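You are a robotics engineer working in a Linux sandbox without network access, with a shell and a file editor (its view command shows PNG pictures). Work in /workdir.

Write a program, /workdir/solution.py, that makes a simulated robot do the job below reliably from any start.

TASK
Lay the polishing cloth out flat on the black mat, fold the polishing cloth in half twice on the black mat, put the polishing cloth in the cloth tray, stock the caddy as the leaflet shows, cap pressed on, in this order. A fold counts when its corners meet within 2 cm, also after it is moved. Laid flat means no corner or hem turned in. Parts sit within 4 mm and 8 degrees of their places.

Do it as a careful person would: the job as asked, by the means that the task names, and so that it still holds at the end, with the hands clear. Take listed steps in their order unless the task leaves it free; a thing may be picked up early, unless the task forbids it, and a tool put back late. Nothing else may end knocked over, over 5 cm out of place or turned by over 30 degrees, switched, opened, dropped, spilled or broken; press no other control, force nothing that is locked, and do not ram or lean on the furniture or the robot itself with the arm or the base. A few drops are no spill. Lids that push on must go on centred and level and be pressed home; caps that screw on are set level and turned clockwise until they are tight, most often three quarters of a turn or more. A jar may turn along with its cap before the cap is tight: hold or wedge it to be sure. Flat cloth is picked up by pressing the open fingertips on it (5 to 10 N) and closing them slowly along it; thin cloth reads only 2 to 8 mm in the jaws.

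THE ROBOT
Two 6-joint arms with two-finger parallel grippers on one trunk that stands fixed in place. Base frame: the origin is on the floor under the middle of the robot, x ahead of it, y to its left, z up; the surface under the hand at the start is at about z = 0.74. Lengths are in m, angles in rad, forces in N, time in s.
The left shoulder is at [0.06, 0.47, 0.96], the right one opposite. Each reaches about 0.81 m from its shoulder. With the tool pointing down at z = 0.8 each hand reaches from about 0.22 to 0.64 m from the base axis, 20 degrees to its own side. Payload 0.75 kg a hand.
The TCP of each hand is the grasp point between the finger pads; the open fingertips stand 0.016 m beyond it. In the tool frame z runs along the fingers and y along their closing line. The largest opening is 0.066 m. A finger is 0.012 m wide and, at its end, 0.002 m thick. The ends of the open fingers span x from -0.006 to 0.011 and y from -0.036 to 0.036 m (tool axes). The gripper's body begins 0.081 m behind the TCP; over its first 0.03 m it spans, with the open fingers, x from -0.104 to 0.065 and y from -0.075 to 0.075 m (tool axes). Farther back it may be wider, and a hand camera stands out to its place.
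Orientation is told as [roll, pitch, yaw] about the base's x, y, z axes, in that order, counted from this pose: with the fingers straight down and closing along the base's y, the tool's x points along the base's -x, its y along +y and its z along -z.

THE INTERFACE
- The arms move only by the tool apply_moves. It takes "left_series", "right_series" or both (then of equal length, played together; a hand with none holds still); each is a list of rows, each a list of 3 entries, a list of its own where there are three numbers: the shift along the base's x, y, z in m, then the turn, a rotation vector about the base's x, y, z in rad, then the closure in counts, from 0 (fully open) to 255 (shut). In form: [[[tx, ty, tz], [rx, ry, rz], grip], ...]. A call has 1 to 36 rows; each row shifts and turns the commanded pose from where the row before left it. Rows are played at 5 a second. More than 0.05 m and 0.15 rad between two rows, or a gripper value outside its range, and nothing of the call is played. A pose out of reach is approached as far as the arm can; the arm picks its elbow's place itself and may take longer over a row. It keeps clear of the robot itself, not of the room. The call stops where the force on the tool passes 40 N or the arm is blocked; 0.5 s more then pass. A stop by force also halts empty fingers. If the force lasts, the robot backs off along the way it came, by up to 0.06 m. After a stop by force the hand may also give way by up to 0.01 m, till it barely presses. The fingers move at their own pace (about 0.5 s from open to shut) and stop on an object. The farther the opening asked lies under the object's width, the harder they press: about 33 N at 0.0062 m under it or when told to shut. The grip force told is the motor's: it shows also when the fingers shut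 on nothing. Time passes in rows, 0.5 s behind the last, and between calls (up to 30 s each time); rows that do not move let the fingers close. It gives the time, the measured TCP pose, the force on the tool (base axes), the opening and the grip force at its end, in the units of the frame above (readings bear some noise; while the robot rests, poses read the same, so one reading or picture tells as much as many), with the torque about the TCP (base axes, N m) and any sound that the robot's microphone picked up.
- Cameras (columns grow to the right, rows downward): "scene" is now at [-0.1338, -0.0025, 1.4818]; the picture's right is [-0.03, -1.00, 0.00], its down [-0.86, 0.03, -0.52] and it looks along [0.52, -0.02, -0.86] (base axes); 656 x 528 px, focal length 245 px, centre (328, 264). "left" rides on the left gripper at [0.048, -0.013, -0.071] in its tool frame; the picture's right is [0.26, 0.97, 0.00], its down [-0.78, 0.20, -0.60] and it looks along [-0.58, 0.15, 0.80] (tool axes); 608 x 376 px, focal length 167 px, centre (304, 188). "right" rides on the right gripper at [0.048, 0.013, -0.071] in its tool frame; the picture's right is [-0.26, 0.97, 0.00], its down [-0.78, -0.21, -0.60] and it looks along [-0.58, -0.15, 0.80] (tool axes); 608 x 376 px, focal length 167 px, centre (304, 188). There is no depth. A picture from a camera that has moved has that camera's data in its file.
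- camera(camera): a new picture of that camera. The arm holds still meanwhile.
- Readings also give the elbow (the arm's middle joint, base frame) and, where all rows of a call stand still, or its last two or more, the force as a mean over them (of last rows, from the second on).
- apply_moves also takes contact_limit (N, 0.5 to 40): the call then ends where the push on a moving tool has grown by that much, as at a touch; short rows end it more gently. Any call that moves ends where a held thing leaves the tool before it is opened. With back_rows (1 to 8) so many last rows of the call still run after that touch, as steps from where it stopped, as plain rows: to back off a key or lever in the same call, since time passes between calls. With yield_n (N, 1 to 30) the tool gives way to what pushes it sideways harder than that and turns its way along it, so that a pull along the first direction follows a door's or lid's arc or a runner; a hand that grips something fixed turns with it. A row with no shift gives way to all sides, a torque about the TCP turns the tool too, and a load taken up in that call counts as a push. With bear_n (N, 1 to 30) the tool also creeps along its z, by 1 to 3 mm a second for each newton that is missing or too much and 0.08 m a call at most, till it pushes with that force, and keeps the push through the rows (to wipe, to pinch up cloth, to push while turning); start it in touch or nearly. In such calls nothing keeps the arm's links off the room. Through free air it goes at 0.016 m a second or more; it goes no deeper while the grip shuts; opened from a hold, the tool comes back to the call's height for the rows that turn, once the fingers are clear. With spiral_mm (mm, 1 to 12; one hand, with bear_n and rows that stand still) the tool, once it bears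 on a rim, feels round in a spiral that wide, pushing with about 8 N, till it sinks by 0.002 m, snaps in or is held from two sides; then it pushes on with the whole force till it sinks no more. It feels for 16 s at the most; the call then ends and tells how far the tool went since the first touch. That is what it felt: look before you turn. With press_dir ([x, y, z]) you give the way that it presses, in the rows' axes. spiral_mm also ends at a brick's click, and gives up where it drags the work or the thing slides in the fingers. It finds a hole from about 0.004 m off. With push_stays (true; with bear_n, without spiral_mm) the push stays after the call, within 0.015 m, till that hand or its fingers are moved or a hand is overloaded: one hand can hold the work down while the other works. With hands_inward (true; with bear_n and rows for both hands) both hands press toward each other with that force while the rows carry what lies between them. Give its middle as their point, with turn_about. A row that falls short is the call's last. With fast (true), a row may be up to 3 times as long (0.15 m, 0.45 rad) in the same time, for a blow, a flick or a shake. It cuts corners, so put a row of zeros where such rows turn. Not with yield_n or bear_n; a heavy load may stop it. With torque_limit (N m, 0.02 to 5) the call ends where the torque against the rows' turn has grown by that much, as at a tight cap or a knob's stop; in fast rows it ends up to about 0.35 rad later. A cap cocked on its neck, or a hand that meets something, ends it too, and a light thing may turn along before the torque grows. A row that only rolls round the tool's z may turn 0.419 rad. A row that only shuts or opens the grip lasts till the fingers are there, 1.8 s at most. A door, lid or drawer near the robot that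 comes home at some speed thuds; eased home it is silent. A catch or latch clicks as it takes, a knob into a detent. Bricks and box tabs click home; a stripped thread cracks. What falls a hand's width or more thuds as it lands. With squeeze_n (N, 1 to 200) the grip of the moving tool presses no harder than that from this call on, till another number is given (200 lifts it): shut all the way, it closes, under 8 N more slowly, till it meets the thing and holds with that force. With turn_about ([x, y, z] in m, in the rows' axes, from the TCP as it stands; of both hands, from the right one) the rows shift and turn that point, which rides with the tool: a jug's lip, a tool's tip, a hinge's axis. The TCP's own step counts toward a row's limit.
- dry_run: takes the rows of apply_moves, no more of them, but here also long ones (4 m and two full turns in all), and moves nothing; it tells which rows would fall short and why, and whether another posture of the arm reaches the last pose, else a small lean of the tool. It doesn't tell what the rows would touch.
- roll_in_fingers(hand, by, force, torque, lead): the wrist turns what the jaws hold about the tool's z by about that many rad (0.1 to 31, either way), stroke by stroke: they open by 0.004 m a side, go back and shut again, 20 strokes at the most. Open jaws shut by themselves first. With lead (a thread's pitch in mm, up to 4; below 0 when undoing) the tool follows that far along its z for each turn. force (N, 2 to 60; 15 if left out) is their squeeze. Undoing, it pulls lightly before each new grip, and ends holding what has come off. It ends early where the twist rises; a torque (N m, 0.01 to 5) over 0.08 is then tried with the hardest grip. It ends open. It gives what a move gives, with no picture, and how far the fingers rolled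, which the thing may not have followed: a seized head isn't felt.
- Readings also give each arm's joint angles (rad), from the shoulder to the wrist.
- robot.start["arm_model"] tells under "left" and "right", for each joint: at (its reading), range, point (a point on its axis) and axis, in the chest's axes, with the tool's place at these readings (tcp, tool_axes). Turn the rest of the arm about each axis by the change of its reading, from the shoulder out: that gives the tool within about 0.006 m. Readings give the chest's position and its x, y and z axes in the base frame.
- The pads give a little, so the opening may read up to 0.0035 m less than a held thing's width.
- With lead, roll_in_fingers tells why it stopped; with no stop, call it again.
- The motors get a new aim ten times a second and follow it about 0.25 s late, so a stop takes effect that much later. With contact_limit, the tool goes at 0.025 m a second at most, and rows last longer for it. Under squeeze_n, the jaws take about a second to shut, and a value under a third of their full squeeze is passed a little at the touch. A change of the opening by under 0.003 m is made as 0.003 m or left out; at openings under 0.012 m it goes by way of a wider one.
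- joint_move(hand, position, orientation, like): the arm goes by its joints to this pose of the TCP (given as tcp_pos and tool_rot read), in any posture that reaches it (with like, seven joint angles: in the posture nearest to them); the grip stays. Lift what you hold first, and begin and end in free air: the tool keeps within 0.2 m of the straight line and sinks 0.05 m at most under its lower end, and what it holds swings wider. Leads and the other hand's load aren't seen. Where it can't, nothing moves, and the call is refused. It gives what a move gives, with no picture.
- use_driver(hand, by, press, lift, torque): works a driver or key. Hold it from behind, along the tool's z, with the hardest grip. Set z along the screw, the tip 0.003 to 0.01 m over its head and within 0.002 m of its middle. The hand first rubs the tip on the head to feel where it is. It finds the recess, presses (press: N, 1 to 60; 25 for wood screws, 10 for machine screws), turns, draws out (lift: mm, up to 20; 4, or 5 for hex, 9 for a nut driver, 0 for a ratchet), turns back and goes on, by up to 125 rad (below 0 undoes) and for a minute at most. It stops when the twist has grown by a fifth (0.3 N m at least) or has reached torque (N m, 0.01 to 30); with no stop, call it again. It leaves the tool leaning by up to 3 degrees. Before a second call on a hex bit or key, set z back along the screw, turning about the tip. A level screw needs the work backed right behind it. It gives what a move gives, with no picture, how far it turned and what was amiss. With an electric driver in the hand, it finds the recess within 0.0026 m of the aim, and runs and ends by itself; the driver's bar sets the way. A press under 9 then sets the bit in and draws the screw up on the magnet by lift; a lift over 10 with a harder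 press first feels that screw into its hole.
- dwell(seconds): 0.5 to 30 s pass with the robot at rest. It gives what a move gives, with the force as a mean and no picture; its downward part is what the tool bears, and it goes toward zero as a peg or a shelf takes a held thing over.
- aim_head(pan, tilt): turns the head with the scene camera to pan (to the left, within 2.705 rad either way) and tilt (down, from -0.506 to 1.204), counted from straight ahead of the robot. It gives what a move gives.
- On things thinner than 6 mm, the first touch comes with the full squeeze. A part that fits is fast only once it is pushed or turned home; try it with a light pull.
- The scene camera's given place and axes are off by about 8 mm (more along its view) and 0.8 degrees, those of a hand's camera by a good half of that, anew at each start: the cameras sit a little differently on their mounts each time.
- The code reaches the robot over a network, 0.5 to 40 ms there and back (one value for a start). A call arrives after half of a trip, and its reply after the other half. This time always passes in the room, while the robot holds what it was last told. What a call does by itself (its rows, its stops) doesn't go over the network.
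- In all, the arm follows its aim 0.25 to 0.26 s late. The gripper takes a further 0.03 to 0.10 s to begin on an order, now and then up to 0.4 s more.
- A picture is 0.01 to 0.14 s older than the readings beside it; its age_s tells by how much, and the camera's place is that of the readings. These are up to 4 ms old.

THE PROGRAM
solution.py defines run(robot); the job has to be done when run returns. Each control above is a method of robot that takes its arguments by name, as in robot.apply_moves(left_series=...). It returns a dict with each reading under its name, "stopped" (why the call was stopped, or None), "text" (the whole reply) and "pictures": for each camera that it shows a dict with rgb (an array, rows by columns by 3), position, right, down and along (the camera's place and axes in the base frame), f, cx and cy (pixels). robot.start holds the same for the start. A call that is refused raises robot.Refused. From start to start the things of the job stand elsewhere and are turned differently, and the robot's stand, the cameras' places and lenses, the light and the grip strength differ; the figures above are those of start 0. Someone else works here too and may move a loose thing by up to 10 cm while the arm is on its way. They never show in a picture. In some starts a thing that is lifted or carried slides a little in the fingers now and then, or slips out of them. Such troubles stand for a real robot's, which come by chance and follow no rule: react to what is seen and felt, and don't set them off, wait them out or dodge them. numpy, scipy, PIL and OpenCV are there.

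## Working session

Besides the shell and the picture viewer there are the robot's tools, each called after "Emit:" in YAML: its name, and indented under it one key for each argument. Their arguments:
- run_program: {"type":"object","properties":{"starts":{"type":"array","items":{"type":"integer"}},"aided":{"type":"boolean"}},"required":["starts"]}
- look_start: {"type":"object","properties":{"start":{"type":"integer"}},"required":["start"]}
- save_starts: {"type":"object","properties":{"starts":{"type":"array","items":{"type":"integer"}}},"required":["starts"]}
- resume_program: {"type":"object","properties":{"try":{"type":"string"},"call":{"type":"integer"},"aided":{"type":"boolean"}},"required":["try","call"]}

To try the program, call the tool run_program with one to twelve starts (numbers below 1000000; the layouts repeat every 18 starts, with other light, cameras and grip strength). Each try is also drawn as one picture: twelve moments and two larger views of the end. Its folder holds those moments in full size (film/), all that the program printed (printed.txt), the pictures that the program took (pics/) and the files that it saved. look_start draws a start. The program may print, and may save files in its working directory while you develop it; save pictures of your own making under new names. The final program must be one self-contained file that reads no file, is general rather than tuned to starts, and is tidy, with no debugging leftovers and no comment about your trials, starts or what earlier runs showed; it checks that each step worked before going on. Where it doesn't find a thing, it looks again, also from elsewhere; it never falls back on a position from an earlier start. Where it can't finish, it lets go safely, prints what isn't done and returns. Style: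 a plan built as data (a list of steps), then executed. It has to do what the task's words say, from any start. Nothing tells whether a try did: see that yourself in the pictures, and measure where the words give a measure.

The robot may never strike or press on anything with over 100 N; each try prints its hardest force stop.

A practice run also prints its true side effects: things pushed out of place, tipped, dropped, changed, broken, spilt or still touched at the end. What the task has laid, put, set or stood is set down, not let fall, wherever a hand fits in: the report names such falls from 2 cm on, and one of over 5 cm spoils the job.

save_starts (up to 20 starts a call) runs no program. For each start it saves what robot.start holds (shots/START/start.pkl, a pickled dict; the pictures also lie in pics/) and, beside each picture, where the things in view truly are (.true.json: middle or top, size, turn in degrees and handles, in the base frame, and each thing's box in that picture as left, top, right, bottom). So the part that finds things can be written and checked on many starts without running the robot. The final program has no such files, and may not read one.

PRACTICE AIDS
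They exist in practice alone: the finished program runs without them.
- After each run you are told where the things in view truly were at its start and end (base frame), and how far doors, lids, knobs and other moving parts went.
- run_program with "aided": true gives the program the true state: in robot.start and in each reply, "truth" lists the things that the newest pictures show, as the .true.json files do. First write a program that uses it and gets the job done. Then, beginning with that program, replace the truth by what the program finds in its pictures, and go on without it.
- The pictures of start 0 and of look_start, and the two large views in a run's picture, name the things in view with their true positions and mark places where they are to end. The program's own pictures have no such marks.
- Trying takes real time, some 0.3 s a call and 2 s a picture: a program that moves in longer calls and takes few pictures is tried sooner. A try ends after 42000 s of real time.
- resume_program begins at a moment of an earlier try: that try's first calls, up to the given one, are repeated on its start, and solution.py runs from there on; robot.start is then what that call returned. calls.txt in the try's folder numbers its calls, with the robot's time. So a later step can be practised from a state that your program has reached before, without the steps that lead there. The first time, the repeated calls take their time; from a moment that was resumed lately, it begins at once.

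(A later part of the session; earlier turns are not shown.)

```bash
cd /workdir; mkdir -p dev; cat > dev/x1.py <<'EOF'
import numpy as np, time, pickle
from scipy.spatial.transform import Rotation as Rot
R0=np.diag([-1.,1,-1])
def rmat(rpy): return Rot.from_euler('xyz',rpy).as_matrix()@R0
def rpy(R): return Rot.from_matrix(R@R0).as_euler('xyz')
def show(tag,r):
    print(tag,'t',r['t'],'stop',r['stopped'],'pics',list(r.get('pictures',{})))
    for h in ('left','right'):
        print('   ',h,r[h+'_tcp_pos'],r[h+'_tool_rot'],r[h+'_contact_force'],r[h+'_width'],r[h+'_joint angles'])
def run(robot):
    T={t['name']:t for t in robot.start['truth'] if 'centre' in t}
    print([a for a in dir(robot) if not a.startswith('_')])
    r=robot.apply_moves(left_series=[[[0,0.03,0.0],[0,0,0],0]]*5,right_series=[[[0,-0.02,0.01],[0,0,0],0]]*5); show('mv',r); print(r['text']); print(list(r))
    r=robot.apply_moves(left_series=[[[0,0,0.0],[0,0,0],0]]*3); show('still',r)
    r=robot.apply_moves(left_series=[[[0,0,0.0],[0,0,0],0]]*3); show('still',r)
    r=robot.joint_move(hand='left',position=[0.25,0.5,1.0],orientation=[0,0,0]); show('jm',r); print(r['text'])
    r=robot.joint_move(hand='right',position=[0.28,-0.45,1.0],orientation=[0,0,0]); show('jm',r)
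    r=robot.aim_head(pan=0,tilt=0.9); show('head',r)
    r=robot.camera(camera='scene'); show('cam',r); print(r['text'])
    print(robot.dry_run(left_series=[[[0.5,0,0.0],[0,0,0],0]]))
    c=T['cleaning caddy']['centre']
    r=robot.joint_move(hand='left',position=[c[0]-0.02,c[1],0.83],orientation=[0,0,0]); show('jm',r)
    robot.camera(camera='left')
    r=robot.joint_move(hand='left',position=[0.62,0.13,0.93],orientation=[0,-0.75,-0.2]); show('jm',r)
    robot.camera(camera='left')
    r=robot.joint_move(hand='left',position=[0.60,0.13,0.86],orientation=[0,-0.6,-0.2]); show('jm',r)
    robot.camera(camera='left')
    r=robot.joint_move(hand='left',position=[0.38,0.29,0.9],orientation=[0,0.3,0]); show('jm',r)
    robot.camera(camera='left')
    c=T['dropper cap']['centre']
    r=robot.joint_move(hand='right',position=[c[0],c[1],0.80],orientation=[0,0,0]); show('jm',r)
    robot.camera(camera='right')
    r=robot.joint_move(hand='right',position=[0.4,-0.35,0.9],orientation=[0,0,0]); show('jm',r)
    r=robot.joint_move(hand='right',position=[0.46,-0.33,0.82],orientation=[0,-0.3,0]); show('jm',r)
    robot.camera(camera='right')
    robot.camera(camera='scene')
EOF
cp dev/x1.py solution.py
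```

```text
(no output)
```

Emit:
run_program:
  starts: [0]
  aided: true

```text
start 0: the program crashed; ended at 8 s after 7 calls; force stops 0; side effects: none; picture: runs/002_start0/film.png
truly, at the start (base frame, m): polishing cloth middle [0.363, 0.294, 0.754], its own corners [[0.311, 0.366, 0.741], [0.277, 0.201, 0.745], [0.458, 0.208, 0.755], [0.456, 0.375, 0.741]], 37% lying open; black mat top [0.455, -0.05, 0.742], turned -90.0 degrees; cloth tray top [0.365, -0.395, 0.744], turned -90.0 degrees; cleaning caddy middle [0.516, 0.227, 0.757], turned -81.0 degrees; dropper bottle middle [0.533, -0.288, 0.78], turned 96.0 degrees; dust blower middle [0.644, -0.338, 0.797], turned 45.0 degrees; swab tube middle [0.545, -0.378, 0.78], turned -37.0 degrees; dropper cap middle [0.367, -0.574, 0.75], turned 5.0 degrees; cloth tray middle [0.365, -0.395, 0.752], turned -90.0 degrees
truly, at the end (base frame, m): polishing cloth middle [0.363, 0.294, 0.754], its own corners [[0.311, 0.366, 0.741], [0.277, 0.201, 0.745], [0.458, 0.208, 0.755], [0.456, 0.375, 0.741]], 37% lying open; black mat top [0.455, -0.05, 0.742], turned -90.0 degrees; cloth tray top [0.365, -0.395, 0.744], turned -90.0 degrees; cleaning caddy middle [0.516, 0.227, 0.757], turned -81.0 degrees; dropper bottle middle [0.533, -0.288, 0.78], turned 96.0 degrees; dust blower middle [0.644, -0.338, 0.797], turned 45.0 degrees; swab tube middle [0.545, -0.378, 0.78], turned -37.0 degrees; dropper cap middle [0.367, -0.574, 0.75], turned 5.0 degrees; cloth tray middle [0.365, -0.395, 0.752], turned -90.0 degrees; folded cleanroom t-shirt middle [0.427, 0.856, 0.769], turned -89.0 degrees
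1, -2.1] 0.066 [0.075, 0.185, 0.0, 1.452, 0.0, 1.548, 0.077]
still t 3.8 stop None pics []
    left [0.3374, 0.2539, 1.0409] [0.014, 0.019, -0.001] [2.0, -2.1, 0.7] 0.066 [0.661, -0.009, 0.0, 1.646, 0.002, 1.529, 0.66]
    right [0.4635, -0.4393, 1.0251] [-0.004, 0.04, -0.002] [0.4, 0.5, -0.2] 0.066 [0.075, 0.185, 0.0, 1.45, 0.0, 1.548, 0.077]
jm t 5.4 stop None pics []
    left [0.2503, 0.4992, 0.9977] [-0.003, 0.014, 0.0] [1.2, 0.7, 0.7] 0.066 [-0.154, -0.531, 0.0, 2.274, 0.0, 1.412, -0.154]
    right [0.4636, -0.4392, 1.0256] [-0.002, 0.04, -0.002] [0.4, -0.2, -1.8] 0.066 [0.075, 0.183, 0.0, 1.45, 0.002, 1.548, 0.077]
t: 5.4
left_tcp_pos: [0.2503, 0.4992, 0.9977]
left_tool_rot: [-0.003, 0.014, 0.0]
left_contact_force: [1.2, 0.7, 0.7]
left_torque: [0.02, -0.01, 0.03]
left_width: 0.066
left_finger_force: 0.1
left_joint angles: [-0.154, -0.531, 0.0, 2.274, 0.0, 1.412, -0.154]
left_elbow: [-0.039, 0.4551, 1.2489]
right_tcp_pos: [0.4636, -0.4392, 1.0256]
right_tool_rot: [-0.002, 0.04, -0.002]
right_contact_force: [0.4, -0.2, -1.8]
right_torque: [-0.02, -0.03, -0.05]
right_width: 0.066
right_finger_force: 0.0
right_joint angles: [0.075, 0.183, 0.0, 1.45, 0.002, 1.548, 0.077]
right_elbow: [0.1729, -0.4611, 1.2439]
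chest position: [0.0, -0.0001, 0.96]
chest axes: [[1.0, 0.0001, 0.0], [-0.0001, 1.0, 0.0], [0.0, 0.0, 1.0]]
head pan, tilt: [-0.035, 1.03]
jm t 7.0 stop None pics []
    left [0.2502, 0.4995, 0.9975] [-0.003, 0.014, 0.0] [1.9, -0.6, -0.3] 0.066 [-0.155, -0.531, 0.0, 2.274, 0.002, 1.412, -0.155]
    right [0.2798, -0.4513, 0.9972] [0.0, 0.016, 0.002] [2.3, 0.2, -0.4] 0.066 [0.084, -0.428, 0.0, 2.203, 0.002, 1.382, 0.08]
head t 8.1 stop None pics []
    left [0.25, 0.4995, 0.9975] [-0.003, 0.014, 0.0] [1.8, -0.7, 2.0] 0.066 [-0.155, -0.531, 0.0, 2.274, 0.002, 1.412, -0.155]
    right [0.2794, -0.4513, 0.9968] [0.0, 0.016, 0.002] [1.4, 0.0, 0.3] 0.066 [0.084, -0.428, 0.0, 2.204, 0.002, 1.381, 0.08]
Traceback (most recent call last):
  File "solution.py", line 19, in run
    r=robot.camera(camera='scene'); show('cam',r); print(r['text'])
                                    ~~~~^^^^^^^^^
  File "solution.py", line 7, in show
    print(tag,'t',r['t'],'stop',r['stopped'],'pics',list(r.get('pictures',{})))
                  ~^^^^^
KeyError: 't'
```

```bash
cd /workdir; head -c 3000 runs/002_start0/printed.txt; ls -R runs; cat runs/002_start0/calls.txt; sed -i "s/r=robot.camera(camera='scene'); show('cam',r); print(r\['text'\])/r=robot.camera(camera='scene'); print(list(r),r['text'])/" dev/x1.py; sed -i "s/^    print(\[a for/    #/; s/; print(r\['text'\]); print(list(r))//; s/show('jm',r); print(r\['text'\])/show('jm',r)/" dev/x1.py; cp dev/x1.py solution.py
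```

```text
['Refused', 'start']
mv t 1.6 stop None pics []
    left [0.3379, 0.2534, 1.0413] [0.014, 0.019, 0.0] [1.4, -3.1, 1.0] 0.066 [0.661, -0.007, 0.0, 1.642, 0.002, 1.531, 0.661]
    right [0.4636, -0.4394, 1.0243] [-0.003, 0.042, -0.002] [-0.3, 1.3, -2.2] 0.066 [0.075, 0.185, 0.0, 1.452, 0.0, 1.548, 0.077]
t: 1.6
left_tcp_pos: [0.3379, 0.2534, 1.0413]
left_tool_rot: [0.014, 0.019, 0.0]
left_contact_force: [1.4, -3.1, 1.0]
left_torque: [0.0, 0.04, 0.03]
left_width: 0.066
left_finger_force: 0.1
left_joint angles: [0.661, -0.007, 0.0, 1.642, 0.002, 1.531, 0.661]
left_elbow: [0.1048, 0.4349, 1.26]
right_tcp_pos: [0.4636, -0.4394, 1.0243]
right_tool_rot: [-0.003, 0.042, -0.002]
right_contact_force: [-0.3, 1.3, -2.2]
right_torque: [-0.02, -0.04, -0.01]
right_width: 0.066
right_finger_force: 0.0
right_joint angles: [0.075, 0.185, 0.0, 1.452, 0.0, 1.548, 0.077]
right_elbow: [0.1729, -0.4611, 1.2439]
left joints allow a turn about the tool's z of: [3.665, -2.269]
right joints allow a turn about the tool's z of: [2.967, -3.142]
chest position: [0.0, -0.0001, 0.96]
chest axes: [[1.0, 0.0, 0.0], [0.0, 1.0, 0.0], [0.0, 0.0, 1.0]]
head pan, tilt: [-0.035, 1.03]
['stopped', 'text', 't', 'left_tcp_pos', 'left_tool_rot', 'left_contact_force', 'left_torque', 'left_width', 'left_finger_force', 'left_joint angles', 'left_elbow', 'right_tcp_pos', 'right_tool_rot', 'right_contact_force', 'right_torque', 'right_width', 'right_finger_force', 'right_joint angles', 'right_elbow', "left joints allow a turn about the tool's z of", "right joints allow a turn about the tool's z of", 'chest position', 'chest axes', 'head pan, tilt', 'truth', 'pictures']
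still t 2.7 stop None pics []
    left [0.3375, 0.2538, 1.0409] [0.014, 0.019, -0.001] [2.4, -1.7, 1.5] 0.066 [0.661, -0.007, 0.0, 1.644, 0.002, 1.529, 0.66]
    right [0.4636, -0.4394, 1.0247] [-0.003, 0.042, -0.002] [0.7, 0.1, -2.1] 0.066 [0.075, 0.185, 0.0, 1.452, 0.0, 1.548, 0.077]
still t 3.8 stop None pics []
    left [0.3374, 0.2539, 1.0409] [0.014, 0.019, -0.001] [2.0, -2.1, 0.7] 0.066 [0.661, -0.009, 0.0, 1.646, 0.002, 1.529, 0.66]
    right [0.4635, -0.4393, 1.0251] [-0.004, 0.04, -0.002] [0.4, 0.5, -0.2] 0.066 [0.075, 0.185, 0.0, 1.45, 0.0, 1.548, 0.077]
jm t 5.4 stop None pics []
    left [0.2503, 0.4992, 0.9977] [-0.003, 0.014, 0.0] [1.2, 0.7, 0.7] 0.066 [-0.154, -0.531, 0.0, 2.274, 0.0, 1.412, -0.154]
    right [0.4636, -0.4392, 1.0256] [-0.002, 0.04, -0.002] [0.4, -0.2, -1.8] 0.066 [0.075, 0.183, 0.0, 1.45, 0.002, 1.548, 0.077]
t: 5.4
left_tcp_pos: [0.2503, 0.4992, 0.9977]
left_tool_rot: [-0.003, 0.014, 0.0]
left_contact_force: [1.2, 0.7, 0.7]
left_torque: [0.02, -0.01, 0.03]
left_width: 0.066
left_finger_force: 0.1
left_joint angles: [-0.154, -0.531, 0.0, 2.274, 0.0, 1.412, -0.154]
left_elbow: [-0.039, 0.4551, 1.2489]
right_tcp_pos: [0.4636, -0.4392, 1.0256]
right_tool_rot: [-0.002, 0.04, -0.002]
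right_contact_force: [0.4, -0.2, -1.8]
right_torque: [-0.02, -0.03, -0.05]
right_width: 0.066
right_finger_force: 0.0
rigruns:
002_start0

runs/002_start0:
calls.txt
film
film.png
pics
printed.txt
solution.py

runs/002_start0/film:
00_0s.png
01_0s.png
02_5s.png
03_5s.png
04_5s.png
05_5s.png
06_8s.png
07_8s.png
08_8s.png
09_8s.png
10_8s.png
11_8s.png

runs/002_start0/pics:
000_left.json
000_left.png
000_right.json
000_right.png
000_scene.json
000_scene.png
008_scene.json
008_scene.png
1 1.6 s apply_moves
2 2.7 s apply_moves
3 3.8 s apply_moves
4 5.4 s joint_move
5 7.0 s joint_move
6 8.1 s aim_head
7 8.1 s camera
```

Emit:
run_program:
  starts: [0]
  aided: true

```text
start 0: the program ran to its end; ended at 18 s after 22 calls; force stops 0; side effects: none; picture: runs/003_start0/film.png
truly, at the start (base frame, m): polishing cloth middle [0.363, 0.294, 0.754], its own corners [[0.311, 0.366, 0.741], [0.277, 0.201, 0.745], [0.458, 0.208, 0.755], [0.456, 0.375, 0.741]], 37% lying open; black mat top [0.455, -0.05, 0.742], turned -90.0 degrees; cloth tray top [0.365, -0.395, 0.744], turned -90.0 degrees; cleaning caddy middle [0.516, 0.227, 0.757], turned -81.0 degrees; dropper bottle middle [0.533, -0.288, 0.78], turned 96.0 degrees; dust blower middle [0.644, -0.338, 0.797], turned 45.0 degrees; swab tube middle [0.545, -0.378, 0.78], turned -37.0 degrees; dropper cap middle [0.367, -0.574, 0.75], turned 5.0 degrees; cloth tray middle [0.365, -0.395, 0.752], turned -90.0 degrees
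truly, at the end (base frame, m): polishing cloth middle [0.363, 0.294, 0.754], its own corners [[0.311, 0.366, 0.741], [0.277, 0.201, 0.745], [0.458, 0.208, 0.755], [0.456, 0.375, 0.741]], 37% lying open; black mat top [0.455, -0.05, 0.742], turned -90.0 degrees; cloth tray top [0.365, -0.395, 0.744], turned -90.0 degrees; cleaning caddy middle [0.516, 0.227, 0.757], turned -81.0 degrees; dropper bottle middle [0.533, -0.288, 0.78], turned 96.0 degrees; dust blower middle [0.644, -0.338, 0.797], turned 45.0 degrees; swab tube middle [0.545, -0.378, 0.78], turned -37.0 degrees; dropper cap middle [0.367, -0.574, 0.75], turned 5.0 degrees; cloth tray middle [0.365, -0.395, 0.752], turned -90.0 degrees
 'yaw': -37.0, 'tilt': 0, 'foot_top_z': [0.74, 0.821]}, {'name': 'dropper cap', 'centre': [0.367, -0.574, 0.75], 'size': [0.02, 0.02, 0.024], 'yaw': 5.0, 'tilt': 90, 'foot_top_z': [0.74, 0.76]}, {'name': 'cloth tray', 'centre': [0.365, -0.395, 0.752], 'size': [0.22, 0.22, 0.024], 'yaw': -90.0, 'tilt': 0, 'foot_top_z': [0.74, 0.764]}, {'name': 'folded cleanroom t-shirt', 'centre': [0.427, 0.856, 0.769], 'size': [0.286, 0.372, 0.02], 'yaw': -89.0, 'tilt': 0, 'foot_top_z': [0.756, 0.781]}], 'pictures': {}}
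jm t 10.2 stop None pics []
    left [0.4896, 0.2315, 0.8217] [0.011, 0.025, -0.005] [-3.7, 1.3, 1.0] 0.066 [0.506, 0.66, 0.0, 1.393, 0.003, 1.117, 0.499]
    right [0.2792, -0.4512, 0.9965] [0.0, 0.016, 0.002] [1.3, -0.3, 0.5] 0.066 [0.084, -0.428, 0.0, 2.206, 0.002, 1.381, 0.082]
jm t 11.4 stop None pics []
    left [0.6154, 0.1337, 0.9152] [0.018, -0.715, -0.208] [-3.9, 2.8, 0.5] 0.066 [0.634, 0.709, 0.0, 1.141, -0.471, 0.684, 0.707]
    right [0.2791, -0.4511, 0.9964] [0.0, 0.016, 0.002] [1.8, -0.1, 0.1] 0.066 [0.084, -0.428, 0.0, 2.206, 0.002, 1.381, 0.082]
jm t 12.3 stop None pics []
    left [0.6003, 0.1333, 0.8536] [0.011, -0.592, -0.201] [0.2, 0.5, 0.5] 0.066 [0.634, 0.791, 0.0, 1.152, -0.389, 0.695, 0.672]
    right [0.2791, -0.4511, 0.9963] [0.0, 0.016, 0.002] [1.4, -0.9, 1.0] 0.066 [0.086, -0.428, 0.0, 2.206, 0.002, 1.381, 0.082]
jm t 13.8 stop None pics []
    left [0.3786, 0.2899, 0.8892] [0.016, 0.318, 0.001] [2.3, -1.6, -1.3] 0.066 [0.449, 0.349, 0.0, 1.716, 0.124, 1.372, 0.405]
    right [0.279, -0.451, 0.9963] [0.0, 0.016, 0.002] [0.7, 0.5, 1.2] 0.066 [0.086, -0.429, 0.0, 2.206, 0.002, 1.381, 0.082]
jm t 15.3 stop None pics []
    left [0.3776, 0.29, 0.8896] [0.016, 0.321, 0.003] [2.0, -1.3, -0.1] 0.066 [0.449, 0.349, 0.0, 1.716, 0.126, 1.377, 0.405]
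    right [0.3656, -0.5722, 0.799] [0.004, 0.009, 0.002] [-0.5, 0.5, 1.6] 0.066 [-0.323, 0.269, 0.0, 2.199, 0.002, 0.682, -0.326]
jm t 16.8 stop None pics []
    left [0.3775, 0.2901, 0.8897] [0.016, 0.323, 0.003] [2.3, -1.7, -0.1] 0.066 [0.449, 0.349, 0.0, 1.717, 0.126, 1.377, 0.405]
    right [0.3939, -0.3534, 0.8875] [-0.009, 0.035, 0.003] [0.2, 0.1, -1.1] 0.066 [0.333, 0.161, 0.0, 1.97, 0.003, 1.047, 0.326]
jm t 18.1 stop None pics []
    left [0.3774, 0.2902, 0.8898] [0.016, 0.323, 0.003] [2.3, -1.5, -0.4] 0.066 [0.449, 0.349, 0.0, 1.717, 0.126, 1.377, 0.405]
    right [0.459, -0.3324, 0.8181] [-0.004, -0.29, -0.007] [0.5, -0.7, 1.1] 0.066 [0.386, 0.344, 0.0, 2.016, -0.225, 0.525, 0.572]
```

```bash
cd /workdir; ls runs/003_start0/pics; python3 -c "
import cv2,glob,numpy as np
f=sorted(glob.glob('runs/003_start0/pics/0[1-9]*_[lr]*.png'))
print(f)
ims=[cv2.resize(cv2.imread(x),None,fx=1.6,fy=1.6,interpolation=cv2.INTER_CUBIC) for x in f]
cv2.imwrite('v/a.png',np.vstack([np.hstack(ims[i:i+2]) for i in range(0,6,2)]))
"; grep -n "^{" runs/003_start0/printed.txt | cut -c1-1200
```

```text
000_left.json
000_left.png
000_right.json
000_right.png
000_scene.json
000_scene.png
008_scene.json
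008_scene.png
011_left.json
011_left.png
013_left.json
013_left.png
015_left.json
015_left.png
018_left.json
018_left.png
020_right.json
020_right.png
023_right.json
023_right.png
024_scene.json
024_scene.png
['runs/003_start0/pics/011_left.png', 'runs/003_start0/pics/013_left.png', 'runs/003_start0/pics/015_left.png', 'runs/003_start0/pics/018_left.png', 'runs/003_start0/pics/020_right.png', 'runs/003_start0/pics/023_right.png']
20:{'stopped': None, 'text': 'left hand would fall short: row 1 (row 1: the arm is stretched; short by 0.135 m and 0.0 rad; no clear posture reaches the last pose from here)', 'left hand would fall short': 'row 1 (row 1: the arm is stretched; short by 0.135 m and 0.0 rad; no clear posture reaches the last pose from here)', 'truth': [{'name': 'polishing cloth', 'centre': [0.363, 0.294, 0.754], 'corners': [[0.294, 0.379, 0.768], [0.277, 0.201, 0.745], [0.458, 0.208, 0.755], [0.456, 0.375, 0.741]], 'top_z': 0.78, 'own_corners': [[0.311, 0.366, 0.741], [0.277, 0.201, 0.745], [0.458, 0.208, 0.755], [0.456, 0.375, 0.741]], 'lies_open': 0.37}, {'name': 'black mat', 'top': [0.455, -0.05, 0.742], 'size': [0.42, 0.42], 'yaw': -90.0}, {'name': 'cloth tray', 'top': [0.365, -0.395, 0.744], 'size': [0.21, 0.21], 'yaw': -90.0}, {'name': 'cleaning caddy', 'centre': [0.516, 0.227, 0.757], 'size': [0.16, 0.07, 0.032], 'yaw': -81.0, 'tilt': 1, 'foot_top_z': [0.74, 0.774]}, {'name': 'dropper bottle', 'centre': [0.533, -0.288, 0.78], 'size': [0.031, 0.031, 0.08], 'yaw': 96.0, 'tilt': 0, 'foot_top_z': [0.74, 0.82]}, {'name': 'dust blower', 'centre': [0.644, -0.338, 0.797], 'size': [0.046, 0.046, 0.115],
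```

View /workdir/v/a.png

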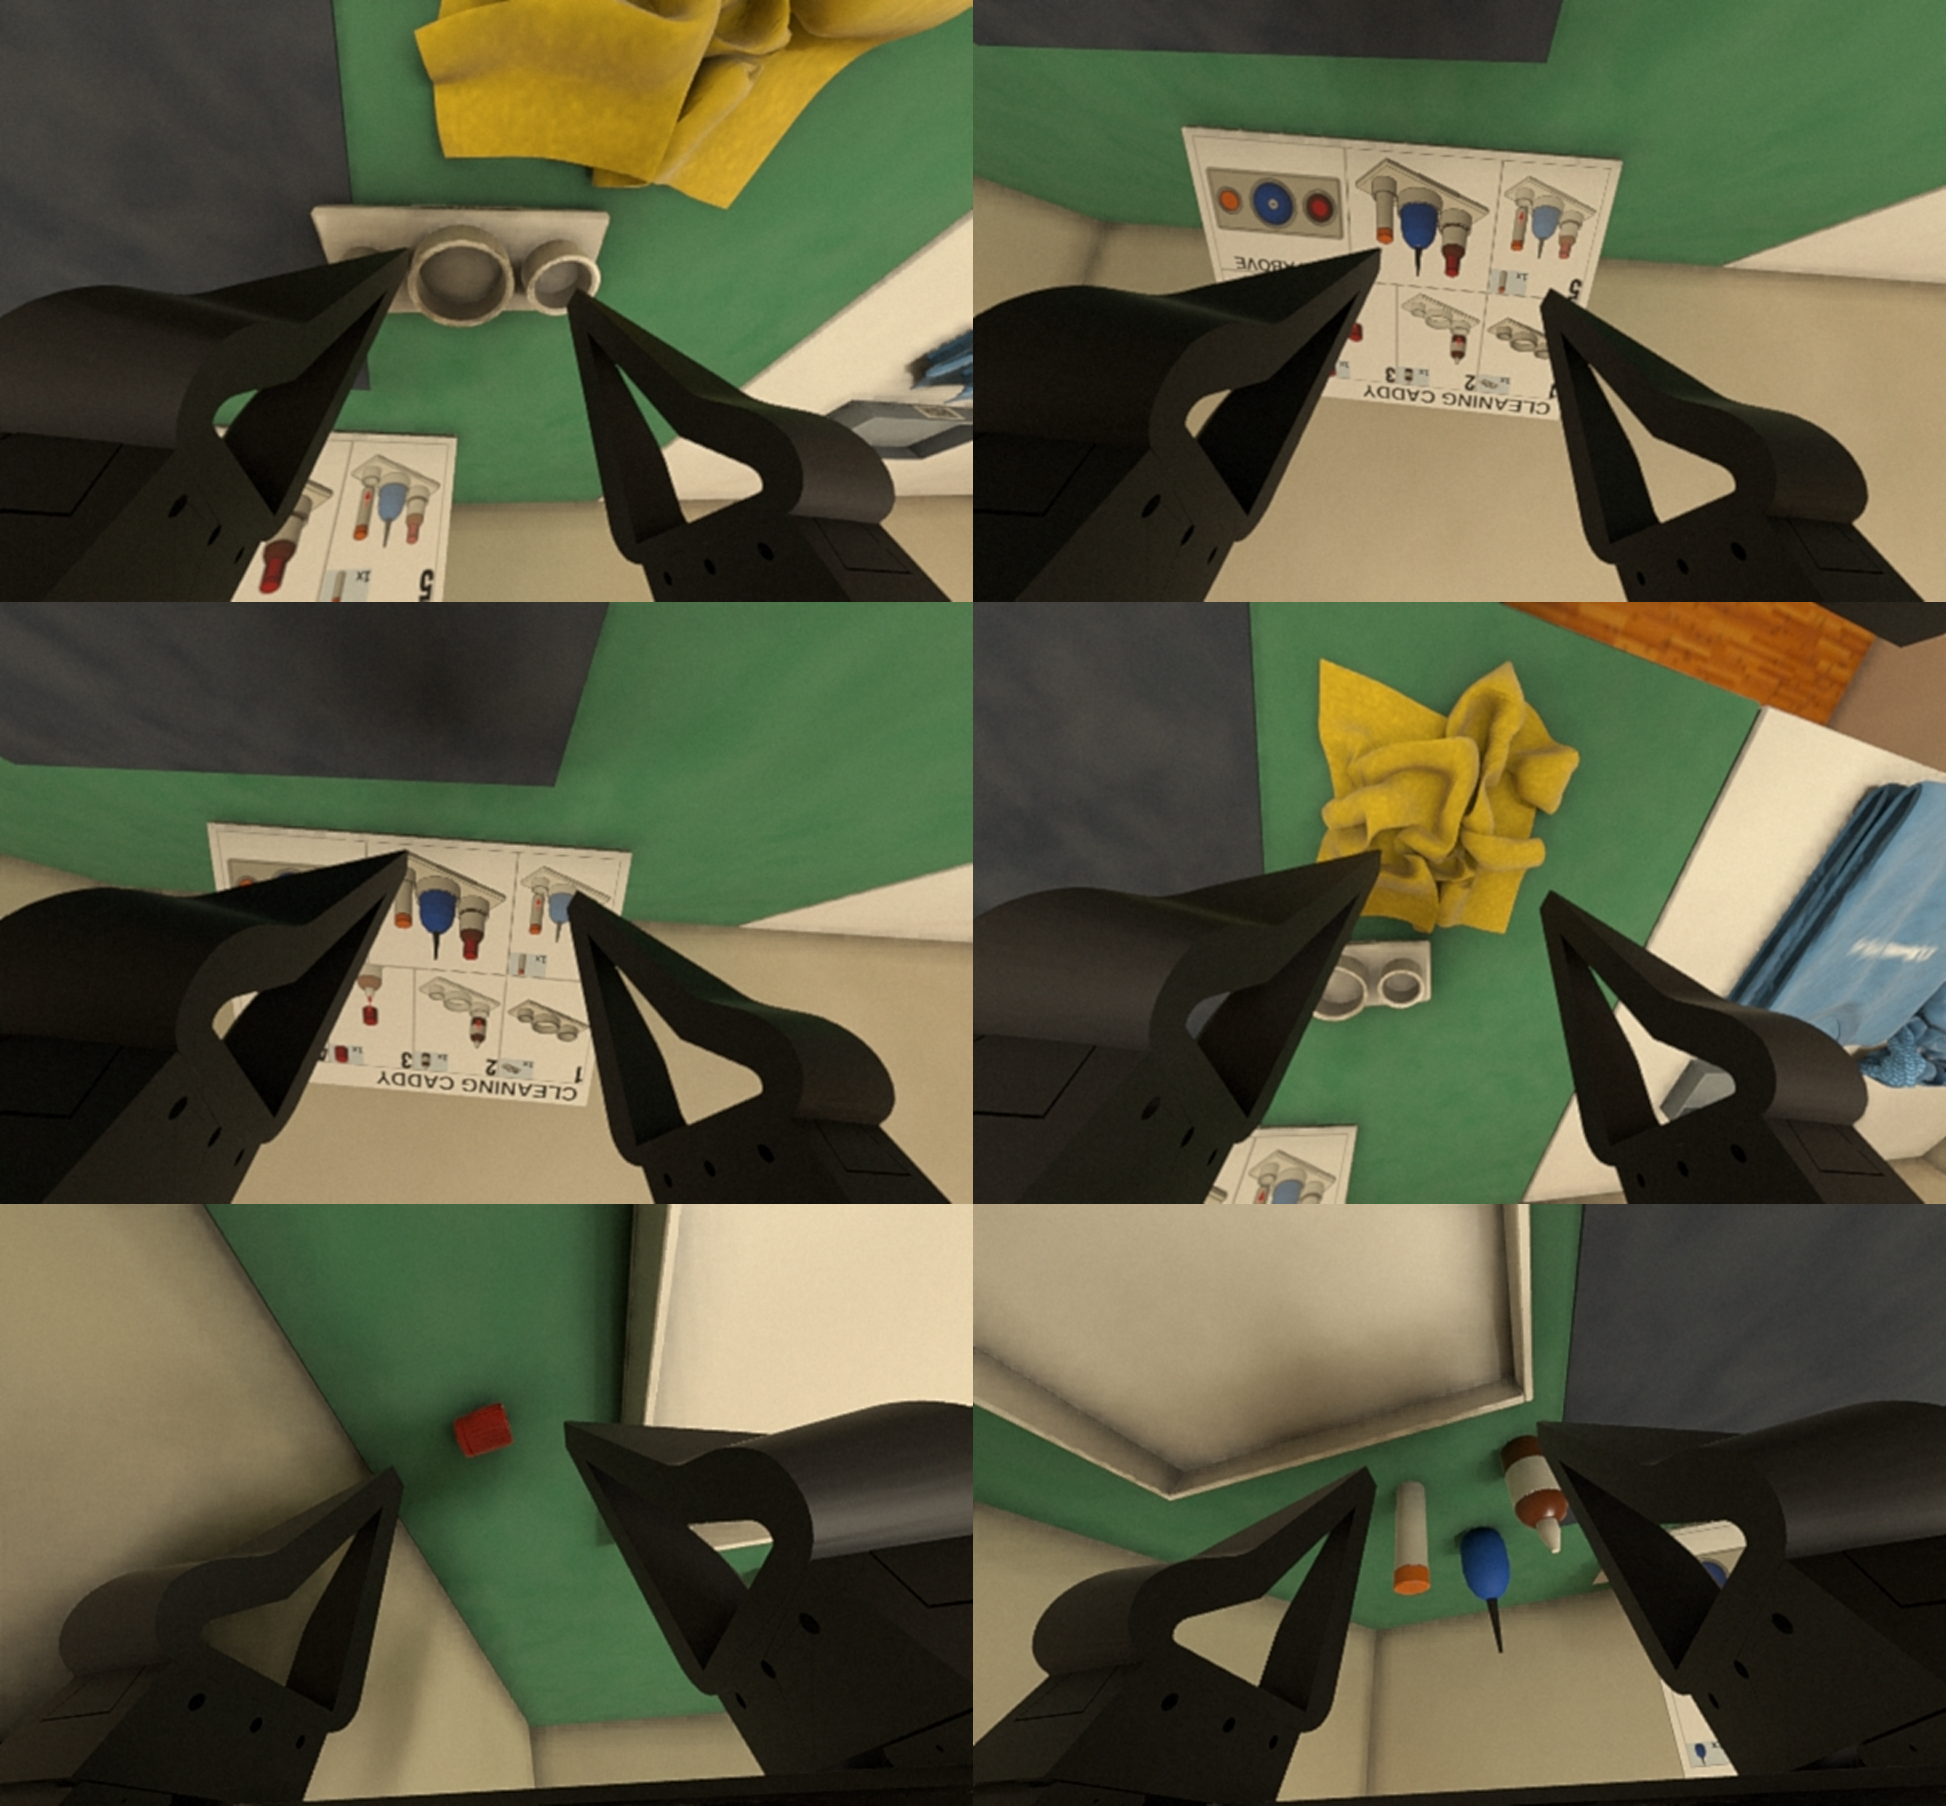

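```bash
cd /workdir; python3 -c "
import cv2,glob,numpy as np
P='runs/003_start0/pics/'
def z(f,x0,y0,x1,y1,s,rot=False):
    im=cv2.imread(P+f)[y0:y1,x0:x1]
    if rot: im=im[::-1,::-1]
    return cv2.resize(im,None,fx=s,fy=s,interpolation=cv2.INTER_CUBIC)
a=z('008_scene.png',170,110,520,330,3)
b=z('015_left.png',120,130,400,320,3.4,True)
c=z('020_right.png',270,105,340,175,6)
d=z('023_right.png',255,135,385,290,3.6,True)
e=z('011_left.png',185,115,390,215,3.6,True)
G=np.zeros((1240,2010,3),np.uint8)
def put(im,x,y): G[y:y+im.shape[0],x:x+im.shape[1]]=im
put(a,0,0);put(b,1055,0);put(c,0,670);put(d,430,670);put(e,910,670)
cv2.imwrite('v/a.png',G)
"
```

```text
(no output)
```

View /workdir/v/a.png

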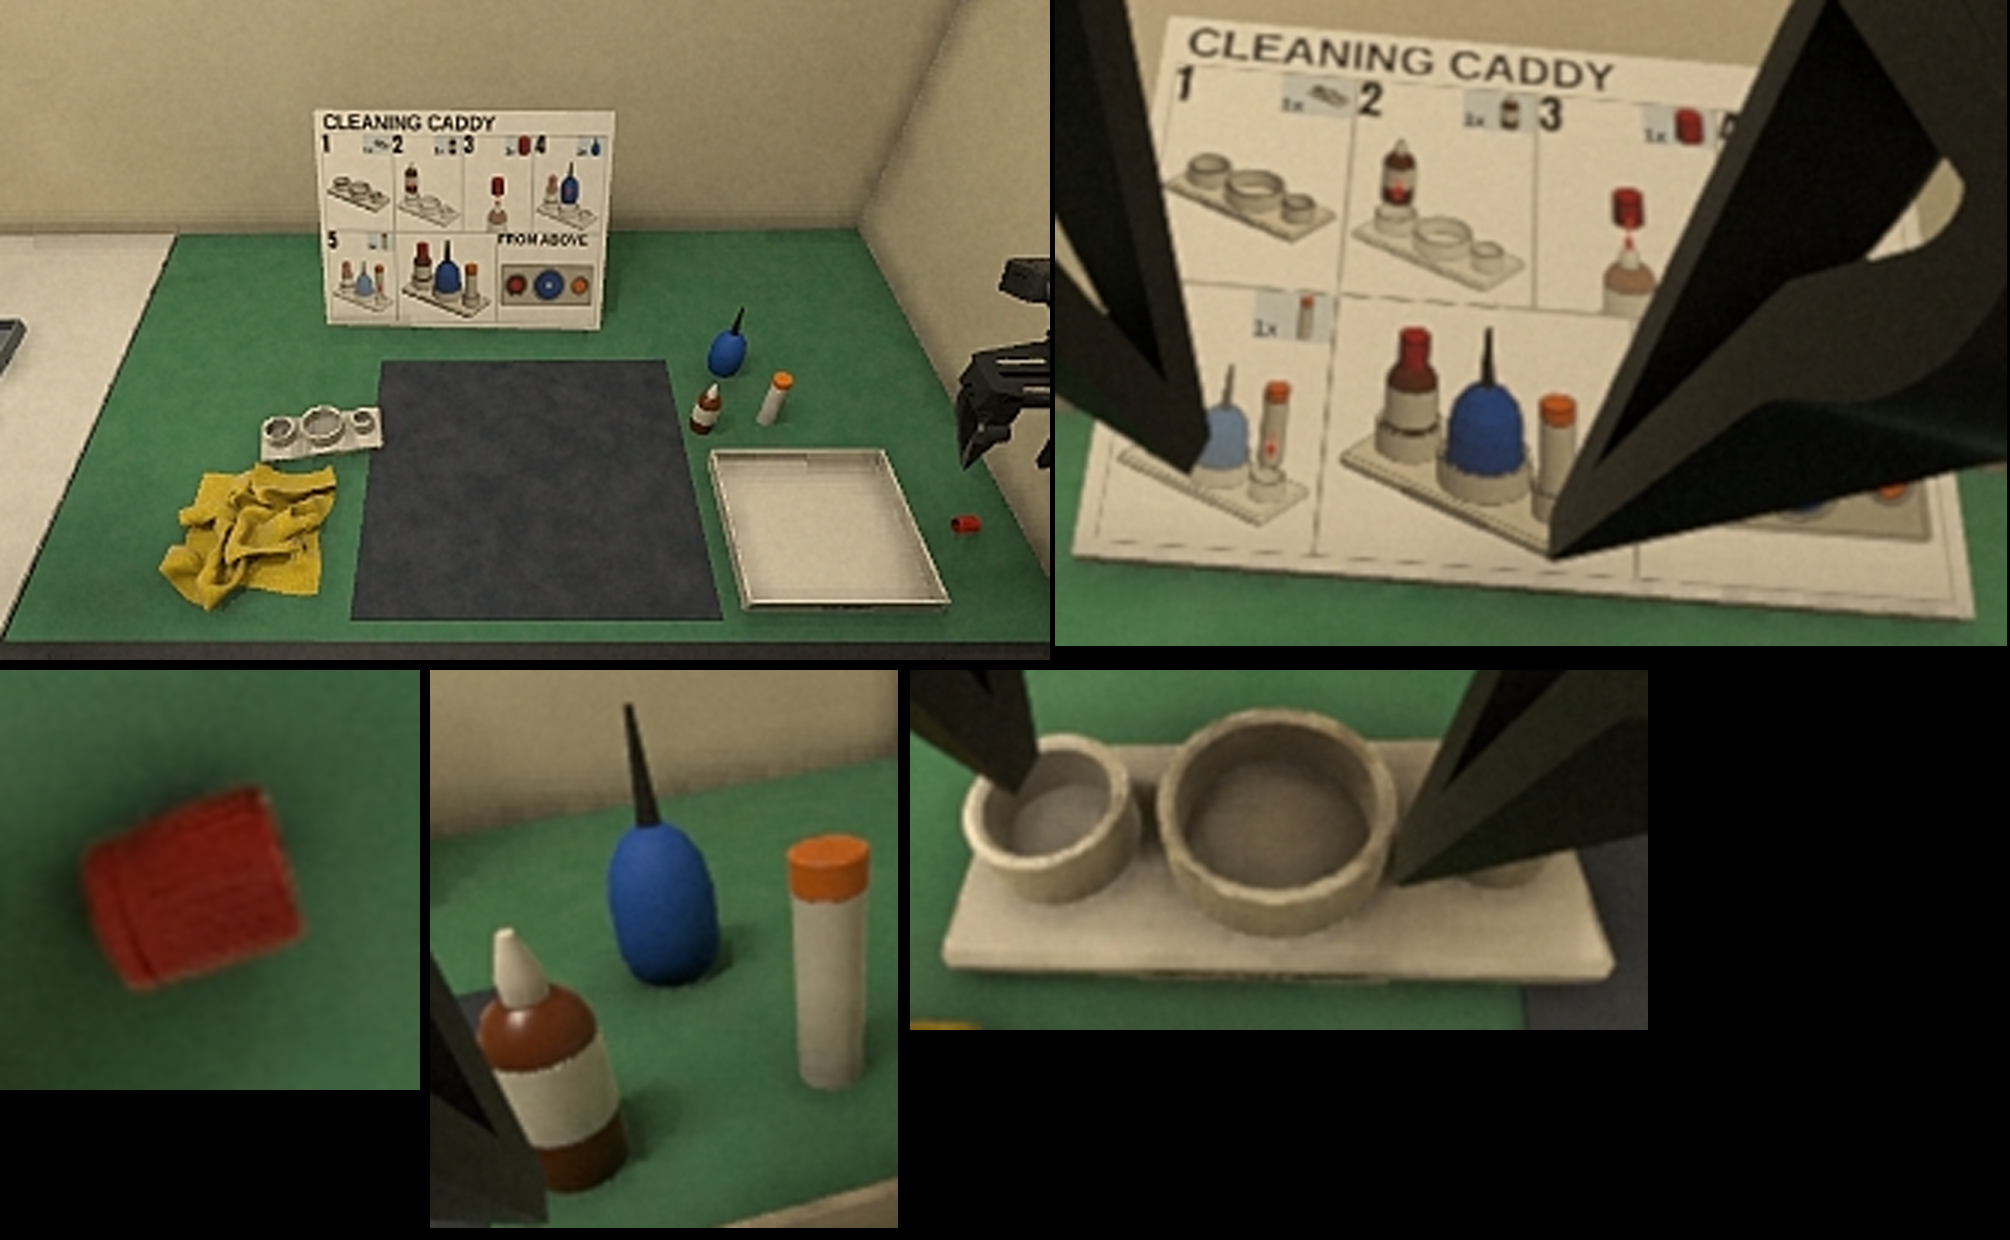

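```bash
cd /workdir
cat > dev/x2.py <<'EOF'
import numpy as np, time, pickle
from scipy.spatial.transform import Rotation as Rot
R0=np.diag([-1.,1,-1])
def rmat(rpy): return Rot.from_euler('xyz',rpy).as_matrix()@R0
def rpy(R): return Rot.from_matrix(R@R0).as_euler('xyz')
def pose(az,tilt,spin):
    return Rot.from_euler('z',az).as_matrix()@Rot.from_euler('y',-tilt).as_matrix()@Rot.from_euler('z',spin).as_matrix()@R0
def run(robot):
    rng=np.random.default_rng(1)
    D=[]
    robot.joint_move(hand='left',position=[0.2,0.55,1.0],orientation=[0,0,0])
    r=robot.joint_move(hand='right',position=[0.2,-0.45,1.05],orientation=[0,0,0])
    r=robot.aim_head(pan=0,tilt=0.9)
    D.append(('scene',r,robot.camera(camera='scene')['pictures']['scene']))
    r=robot.aim_head(pan=0,tilt=1.1)
    D.append(('scene',r,robot.camera(camera='scene')['pictures']['scene']))
    for h,s in (('left',1),('right',-1)):
        n=0
        while n<26:
            p=np.array([rng.uniform(0.25,0.68),s*rng.uniform(-0.08,0.36),rng.uniform(0.9,0.98) if h=='right' else rng.uniform(0.83,0.97)])
            az=np.arctan2(p[1]-s*0.47,p[0]-0.06)
            tilt=rng.uniform(-0.2,0.75)
            R=pose(az+rng.normal()*0.3,tilt,rng.uniform(-1,1)*(0.9 if n%3 else 2.5))
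            w=p-0.2*R[:,2]-[0.06,s*0.47,0.96]
            if not 0.25<np.linalg.norm(w)<0.595: continue
            try:
                r=robot.joint_move(hand=h,position=p.tolist(),orientation=rpy(R).tolist())
            except robot.Refused as e:
                print('ref',e); continue
            n+=1
            r=robot.dwell(seconds=0.5)
            r['cmd']=(p,R)
            D.append((h,r,robot.camera(camera=h)['pictures'][h]))
        robot.joint_move(hand=h,position=[0.2,s*0.48,1.05],orientation=[0,0,0])
    pickle.dump((robot.start,D),open('cal.pkl','wb'))
EOF
cp dev/x2.py solution.py
```

```text
(no output)
```

Emit:
run_program:
  starts: [0,20,35]

```text
start 0: the program ran to its end; ended at 164 s after 164 calls; force stops 0; side effects: none; picture: runs/004_start0/film.png
truly, at the start (base frame, m): polishing cloth middle [0.363, 0.294, 0.754], its own corners [[0.311, 0.366, 0.741], [0.277, 0.201, 0.745], [0.458, 0.208, 0.755], [0.456, 0.375, 0.741]], 37% lying open; black mat top [0.455, -0.05, 0.742], turned -90.0 degrees; cloth tray top [0.365, -0.395, 0.744], turned -90.0 degrees; cleaning caddy middle [0.516, 0.227, 0.757], turned -81.0 degrees; dropper bottle middle [0.533, -0.288, 0.78], turned 96.0 degrees; dust blower middle [0.644, -0.338, 0.797], turned 45.0 degrees; swab tube middle [0.545, -0.378, 0.78], turned -37.0 degrees; dropper cap middle [0.367, -0.574, 0.75], turned 5.0 degrees; cloth tray middle [0.365, -0.395, 0.752], turned -90.0 degrees
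truly, at the end (base frame, m): polishing cloth middle [0.363, 0.294, 0.754], its own corners [[0.311, 0.366, 0.741], [0.277, 0.201, 0.745], [0.458, 0.208, 0.755], [0.456, 0.375, 0.741]], 37% lying open; black mat top [0.455, -0.05, 0.742], turned -90.0 degrees; cloth tray top [0.365, -0.395, 0.744], turned -90.0 degrees; cleaning caddy middle [0.516, 0.227, 0.757], turned -81.0 degrees; dropper bottle middle [0.533, -0.288, 0.78], turned 96.0 degrees; dust blower middle [0.644, -0.338, 0.797], turned 45.0 degrees; swab tube middle [0.545, -0.378, 0.78], turned -37.0 degrees; dropper cap middle [0.367, -0.574, 0.75], turned 5.0 degrees; cloth tray middle [0.365, -0.395, 0.752], turned -90.0 degrees

start 20: the program ran to its end; ended at 163 s after 164 calls; force stops 0; side effects: none; picture: runs/004_start20/film.png
truly, at the start (base frame, m): polishing cloth middle [0.363, 0.294, 0.754], its own corners [[0.311, 0.366, 0.741], [0.277, 0.201, 0.745], [0.458, 0.208, 0.755], [0.456, 0.375, 0.741]], 37% lying open; black mat top [0.455, -0.05, 0.742], turned -90.0 degrees; cloth tray top [0.396, -0.436, 0.744], turned -90.0 degrees; cleaning caddy middle [0.557, 0.181, 0.757], turned -103.0 degrees; dropper bottle middle [0.67, -0.318, 0.78], turned 177.0 degrees; dust blower middle [0.609, -0.573, 0.797], turned 76.0 degrees; swab tube middle [0.404, -0.581, 0.78], turned -71.0 degrees; dropper cap middle [0.636, -0.372, 0.75], turned -178.0 degrees; cloth tray middle [0.396, -0.436, 0.752], turned -90.0 degrees
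truly, at the end (base frame, m): polishing cloth middle [0.363, 0.294, 0.754], its own corners [[0.311, 0.366, 0.741], [0.277, 0.201, 0.745], [0.458, 0.208, 0.755], [0.456, 0.375, 0.741]], 37% lying open; black mat top [0.455, -0.05, 0.742], turned -90.0 degrees; cloth tray top [0.396, -0.436, 0.744], turned -90.0 degrees; cleaning caddy middle [0.557, 0.181, 0.757], turned -103.0 degrees; dropper bottle middle [0.67, -0.318, 0.78], turned 177.0 degrees; dust blower middle [0.609, -0.573, 0.797], turned 76.0 degrees; swab tube middle [0.404, -0.581, 0.78], turned -71.0 degrees; dropper cap middle [0.636, -0.372, 0.75], turned -178.0 degrees; cloth tray middle [0.396, -0.436, 0.752], turned -90.0 degrees

start 35: the program ran to its end; ended at 167 s after 164 calls; force stops 0; side effects: none; picture: runs/004_start35/film.png
truly, at the start (base frame, m): polishing cloth middle [0.363, 0.294, 0.754], its own corners [[0.311, 0.366, 0.741], [0.277, 0.201, 0.745], [0.458, 0.208, 0.755], [0.456, 0.375, 0.741]], 37% lying open; black mat top [0.455, -0.05, 0.742], turned -90.0 degrees; cloth tray top [0.405, -0.427, 0.744], turned -105.0 degrees; cleaning caddy middle [0.559, 0.204, 0.757], turned 107.0 degrees; dropper bottle middle [0.753, -0.406, 0.78], turned -103.0 degrees; dust blower middle [0.599, -0.289, 0.797], turned 49.0 degrees; swab tube middle [0.665, -0.5, 0.78], turned 71.0 degrees; dropper cap middle [0.749, -0.347, 0.75], turned 21.0 degrees; cloth tray middle [0.405, -0.427, 0.752], turned -105.0 degrees
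truly, at the end (base frame, m): polishing cloth middle [0.363, 0.294, 0.754], its own corners [[0.311, 0.366, 0.741], [0.277, 0.201, 0.745], [0.458, 0.208, 0.755], [0.456, 0.375, 0.741]], 37% lying open; black mat top [0.455, -0.05, 0.742], turned -90.0 degrees; cloth tray top [0.405, -0.427, 0.744], turned -105.0 degrees; cleaning caddy middle [0.559, 0.204, 0.757], turned 107.0 degrees; dropper bottle middle [0.753, -0.406, 0.78], turned -103.0 degrees; dust blower middle [0.599, -0.289, 0.797], turned 49.0 degrees; swab tube middle [0.665, -0.5, 0.78], turned 71.0 degrees; dropper cap middle [0.749, -0.347, 0.75], turned 21.0 degrees; cloth tray middle [0.405, -0.427, 0.752], turned -105.0 degrees
```

```bash
ls /workdir/runs /workdir/runs/004*
```

```text
/workdir/runs:
002_start0
003_start0
004_start0
004_start20
004_start35

/workdir/runs/004_start0:
cal.pkl
calls.txt
film
film.png
pics
printed.txt
solution.py

/workdir/runs/004_start20:
cal.pkl
calls.txt
film
film.png
pics
printed.txt
solution.py

/workdir/runs/004_start35:
cal.pkl
calls.txt
film
film.png
pics
printed.txt
solution.py
```

```bash
cd /workdir; cat > dev/c1.py <<'EOF'
import pickle,numpy as np,cv2
ims=[]
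for st in (0,20,35):
    S,D=pickle.load(open(f'runs/004_start{st}/cal.pkl','rb'))
    for h in('left','right'):
        A=np.array([d[2]['rgb'] for d in D if d[0]==h])
        ims.append(np.clip(np.percentile(A,90,axis=0)*1.6,0,255).astype(np.uint8))
cv2.imwrite('v/a.png',np.vstack([np.hstack(ims[0::2]),np.hstack(ims[1::2]),np.hstack([D[i][2]['rgb'] for i in (5,12,33)])])[...,::-1])
EOF
python3 dev/c1.py
```

```text
(no output)
```

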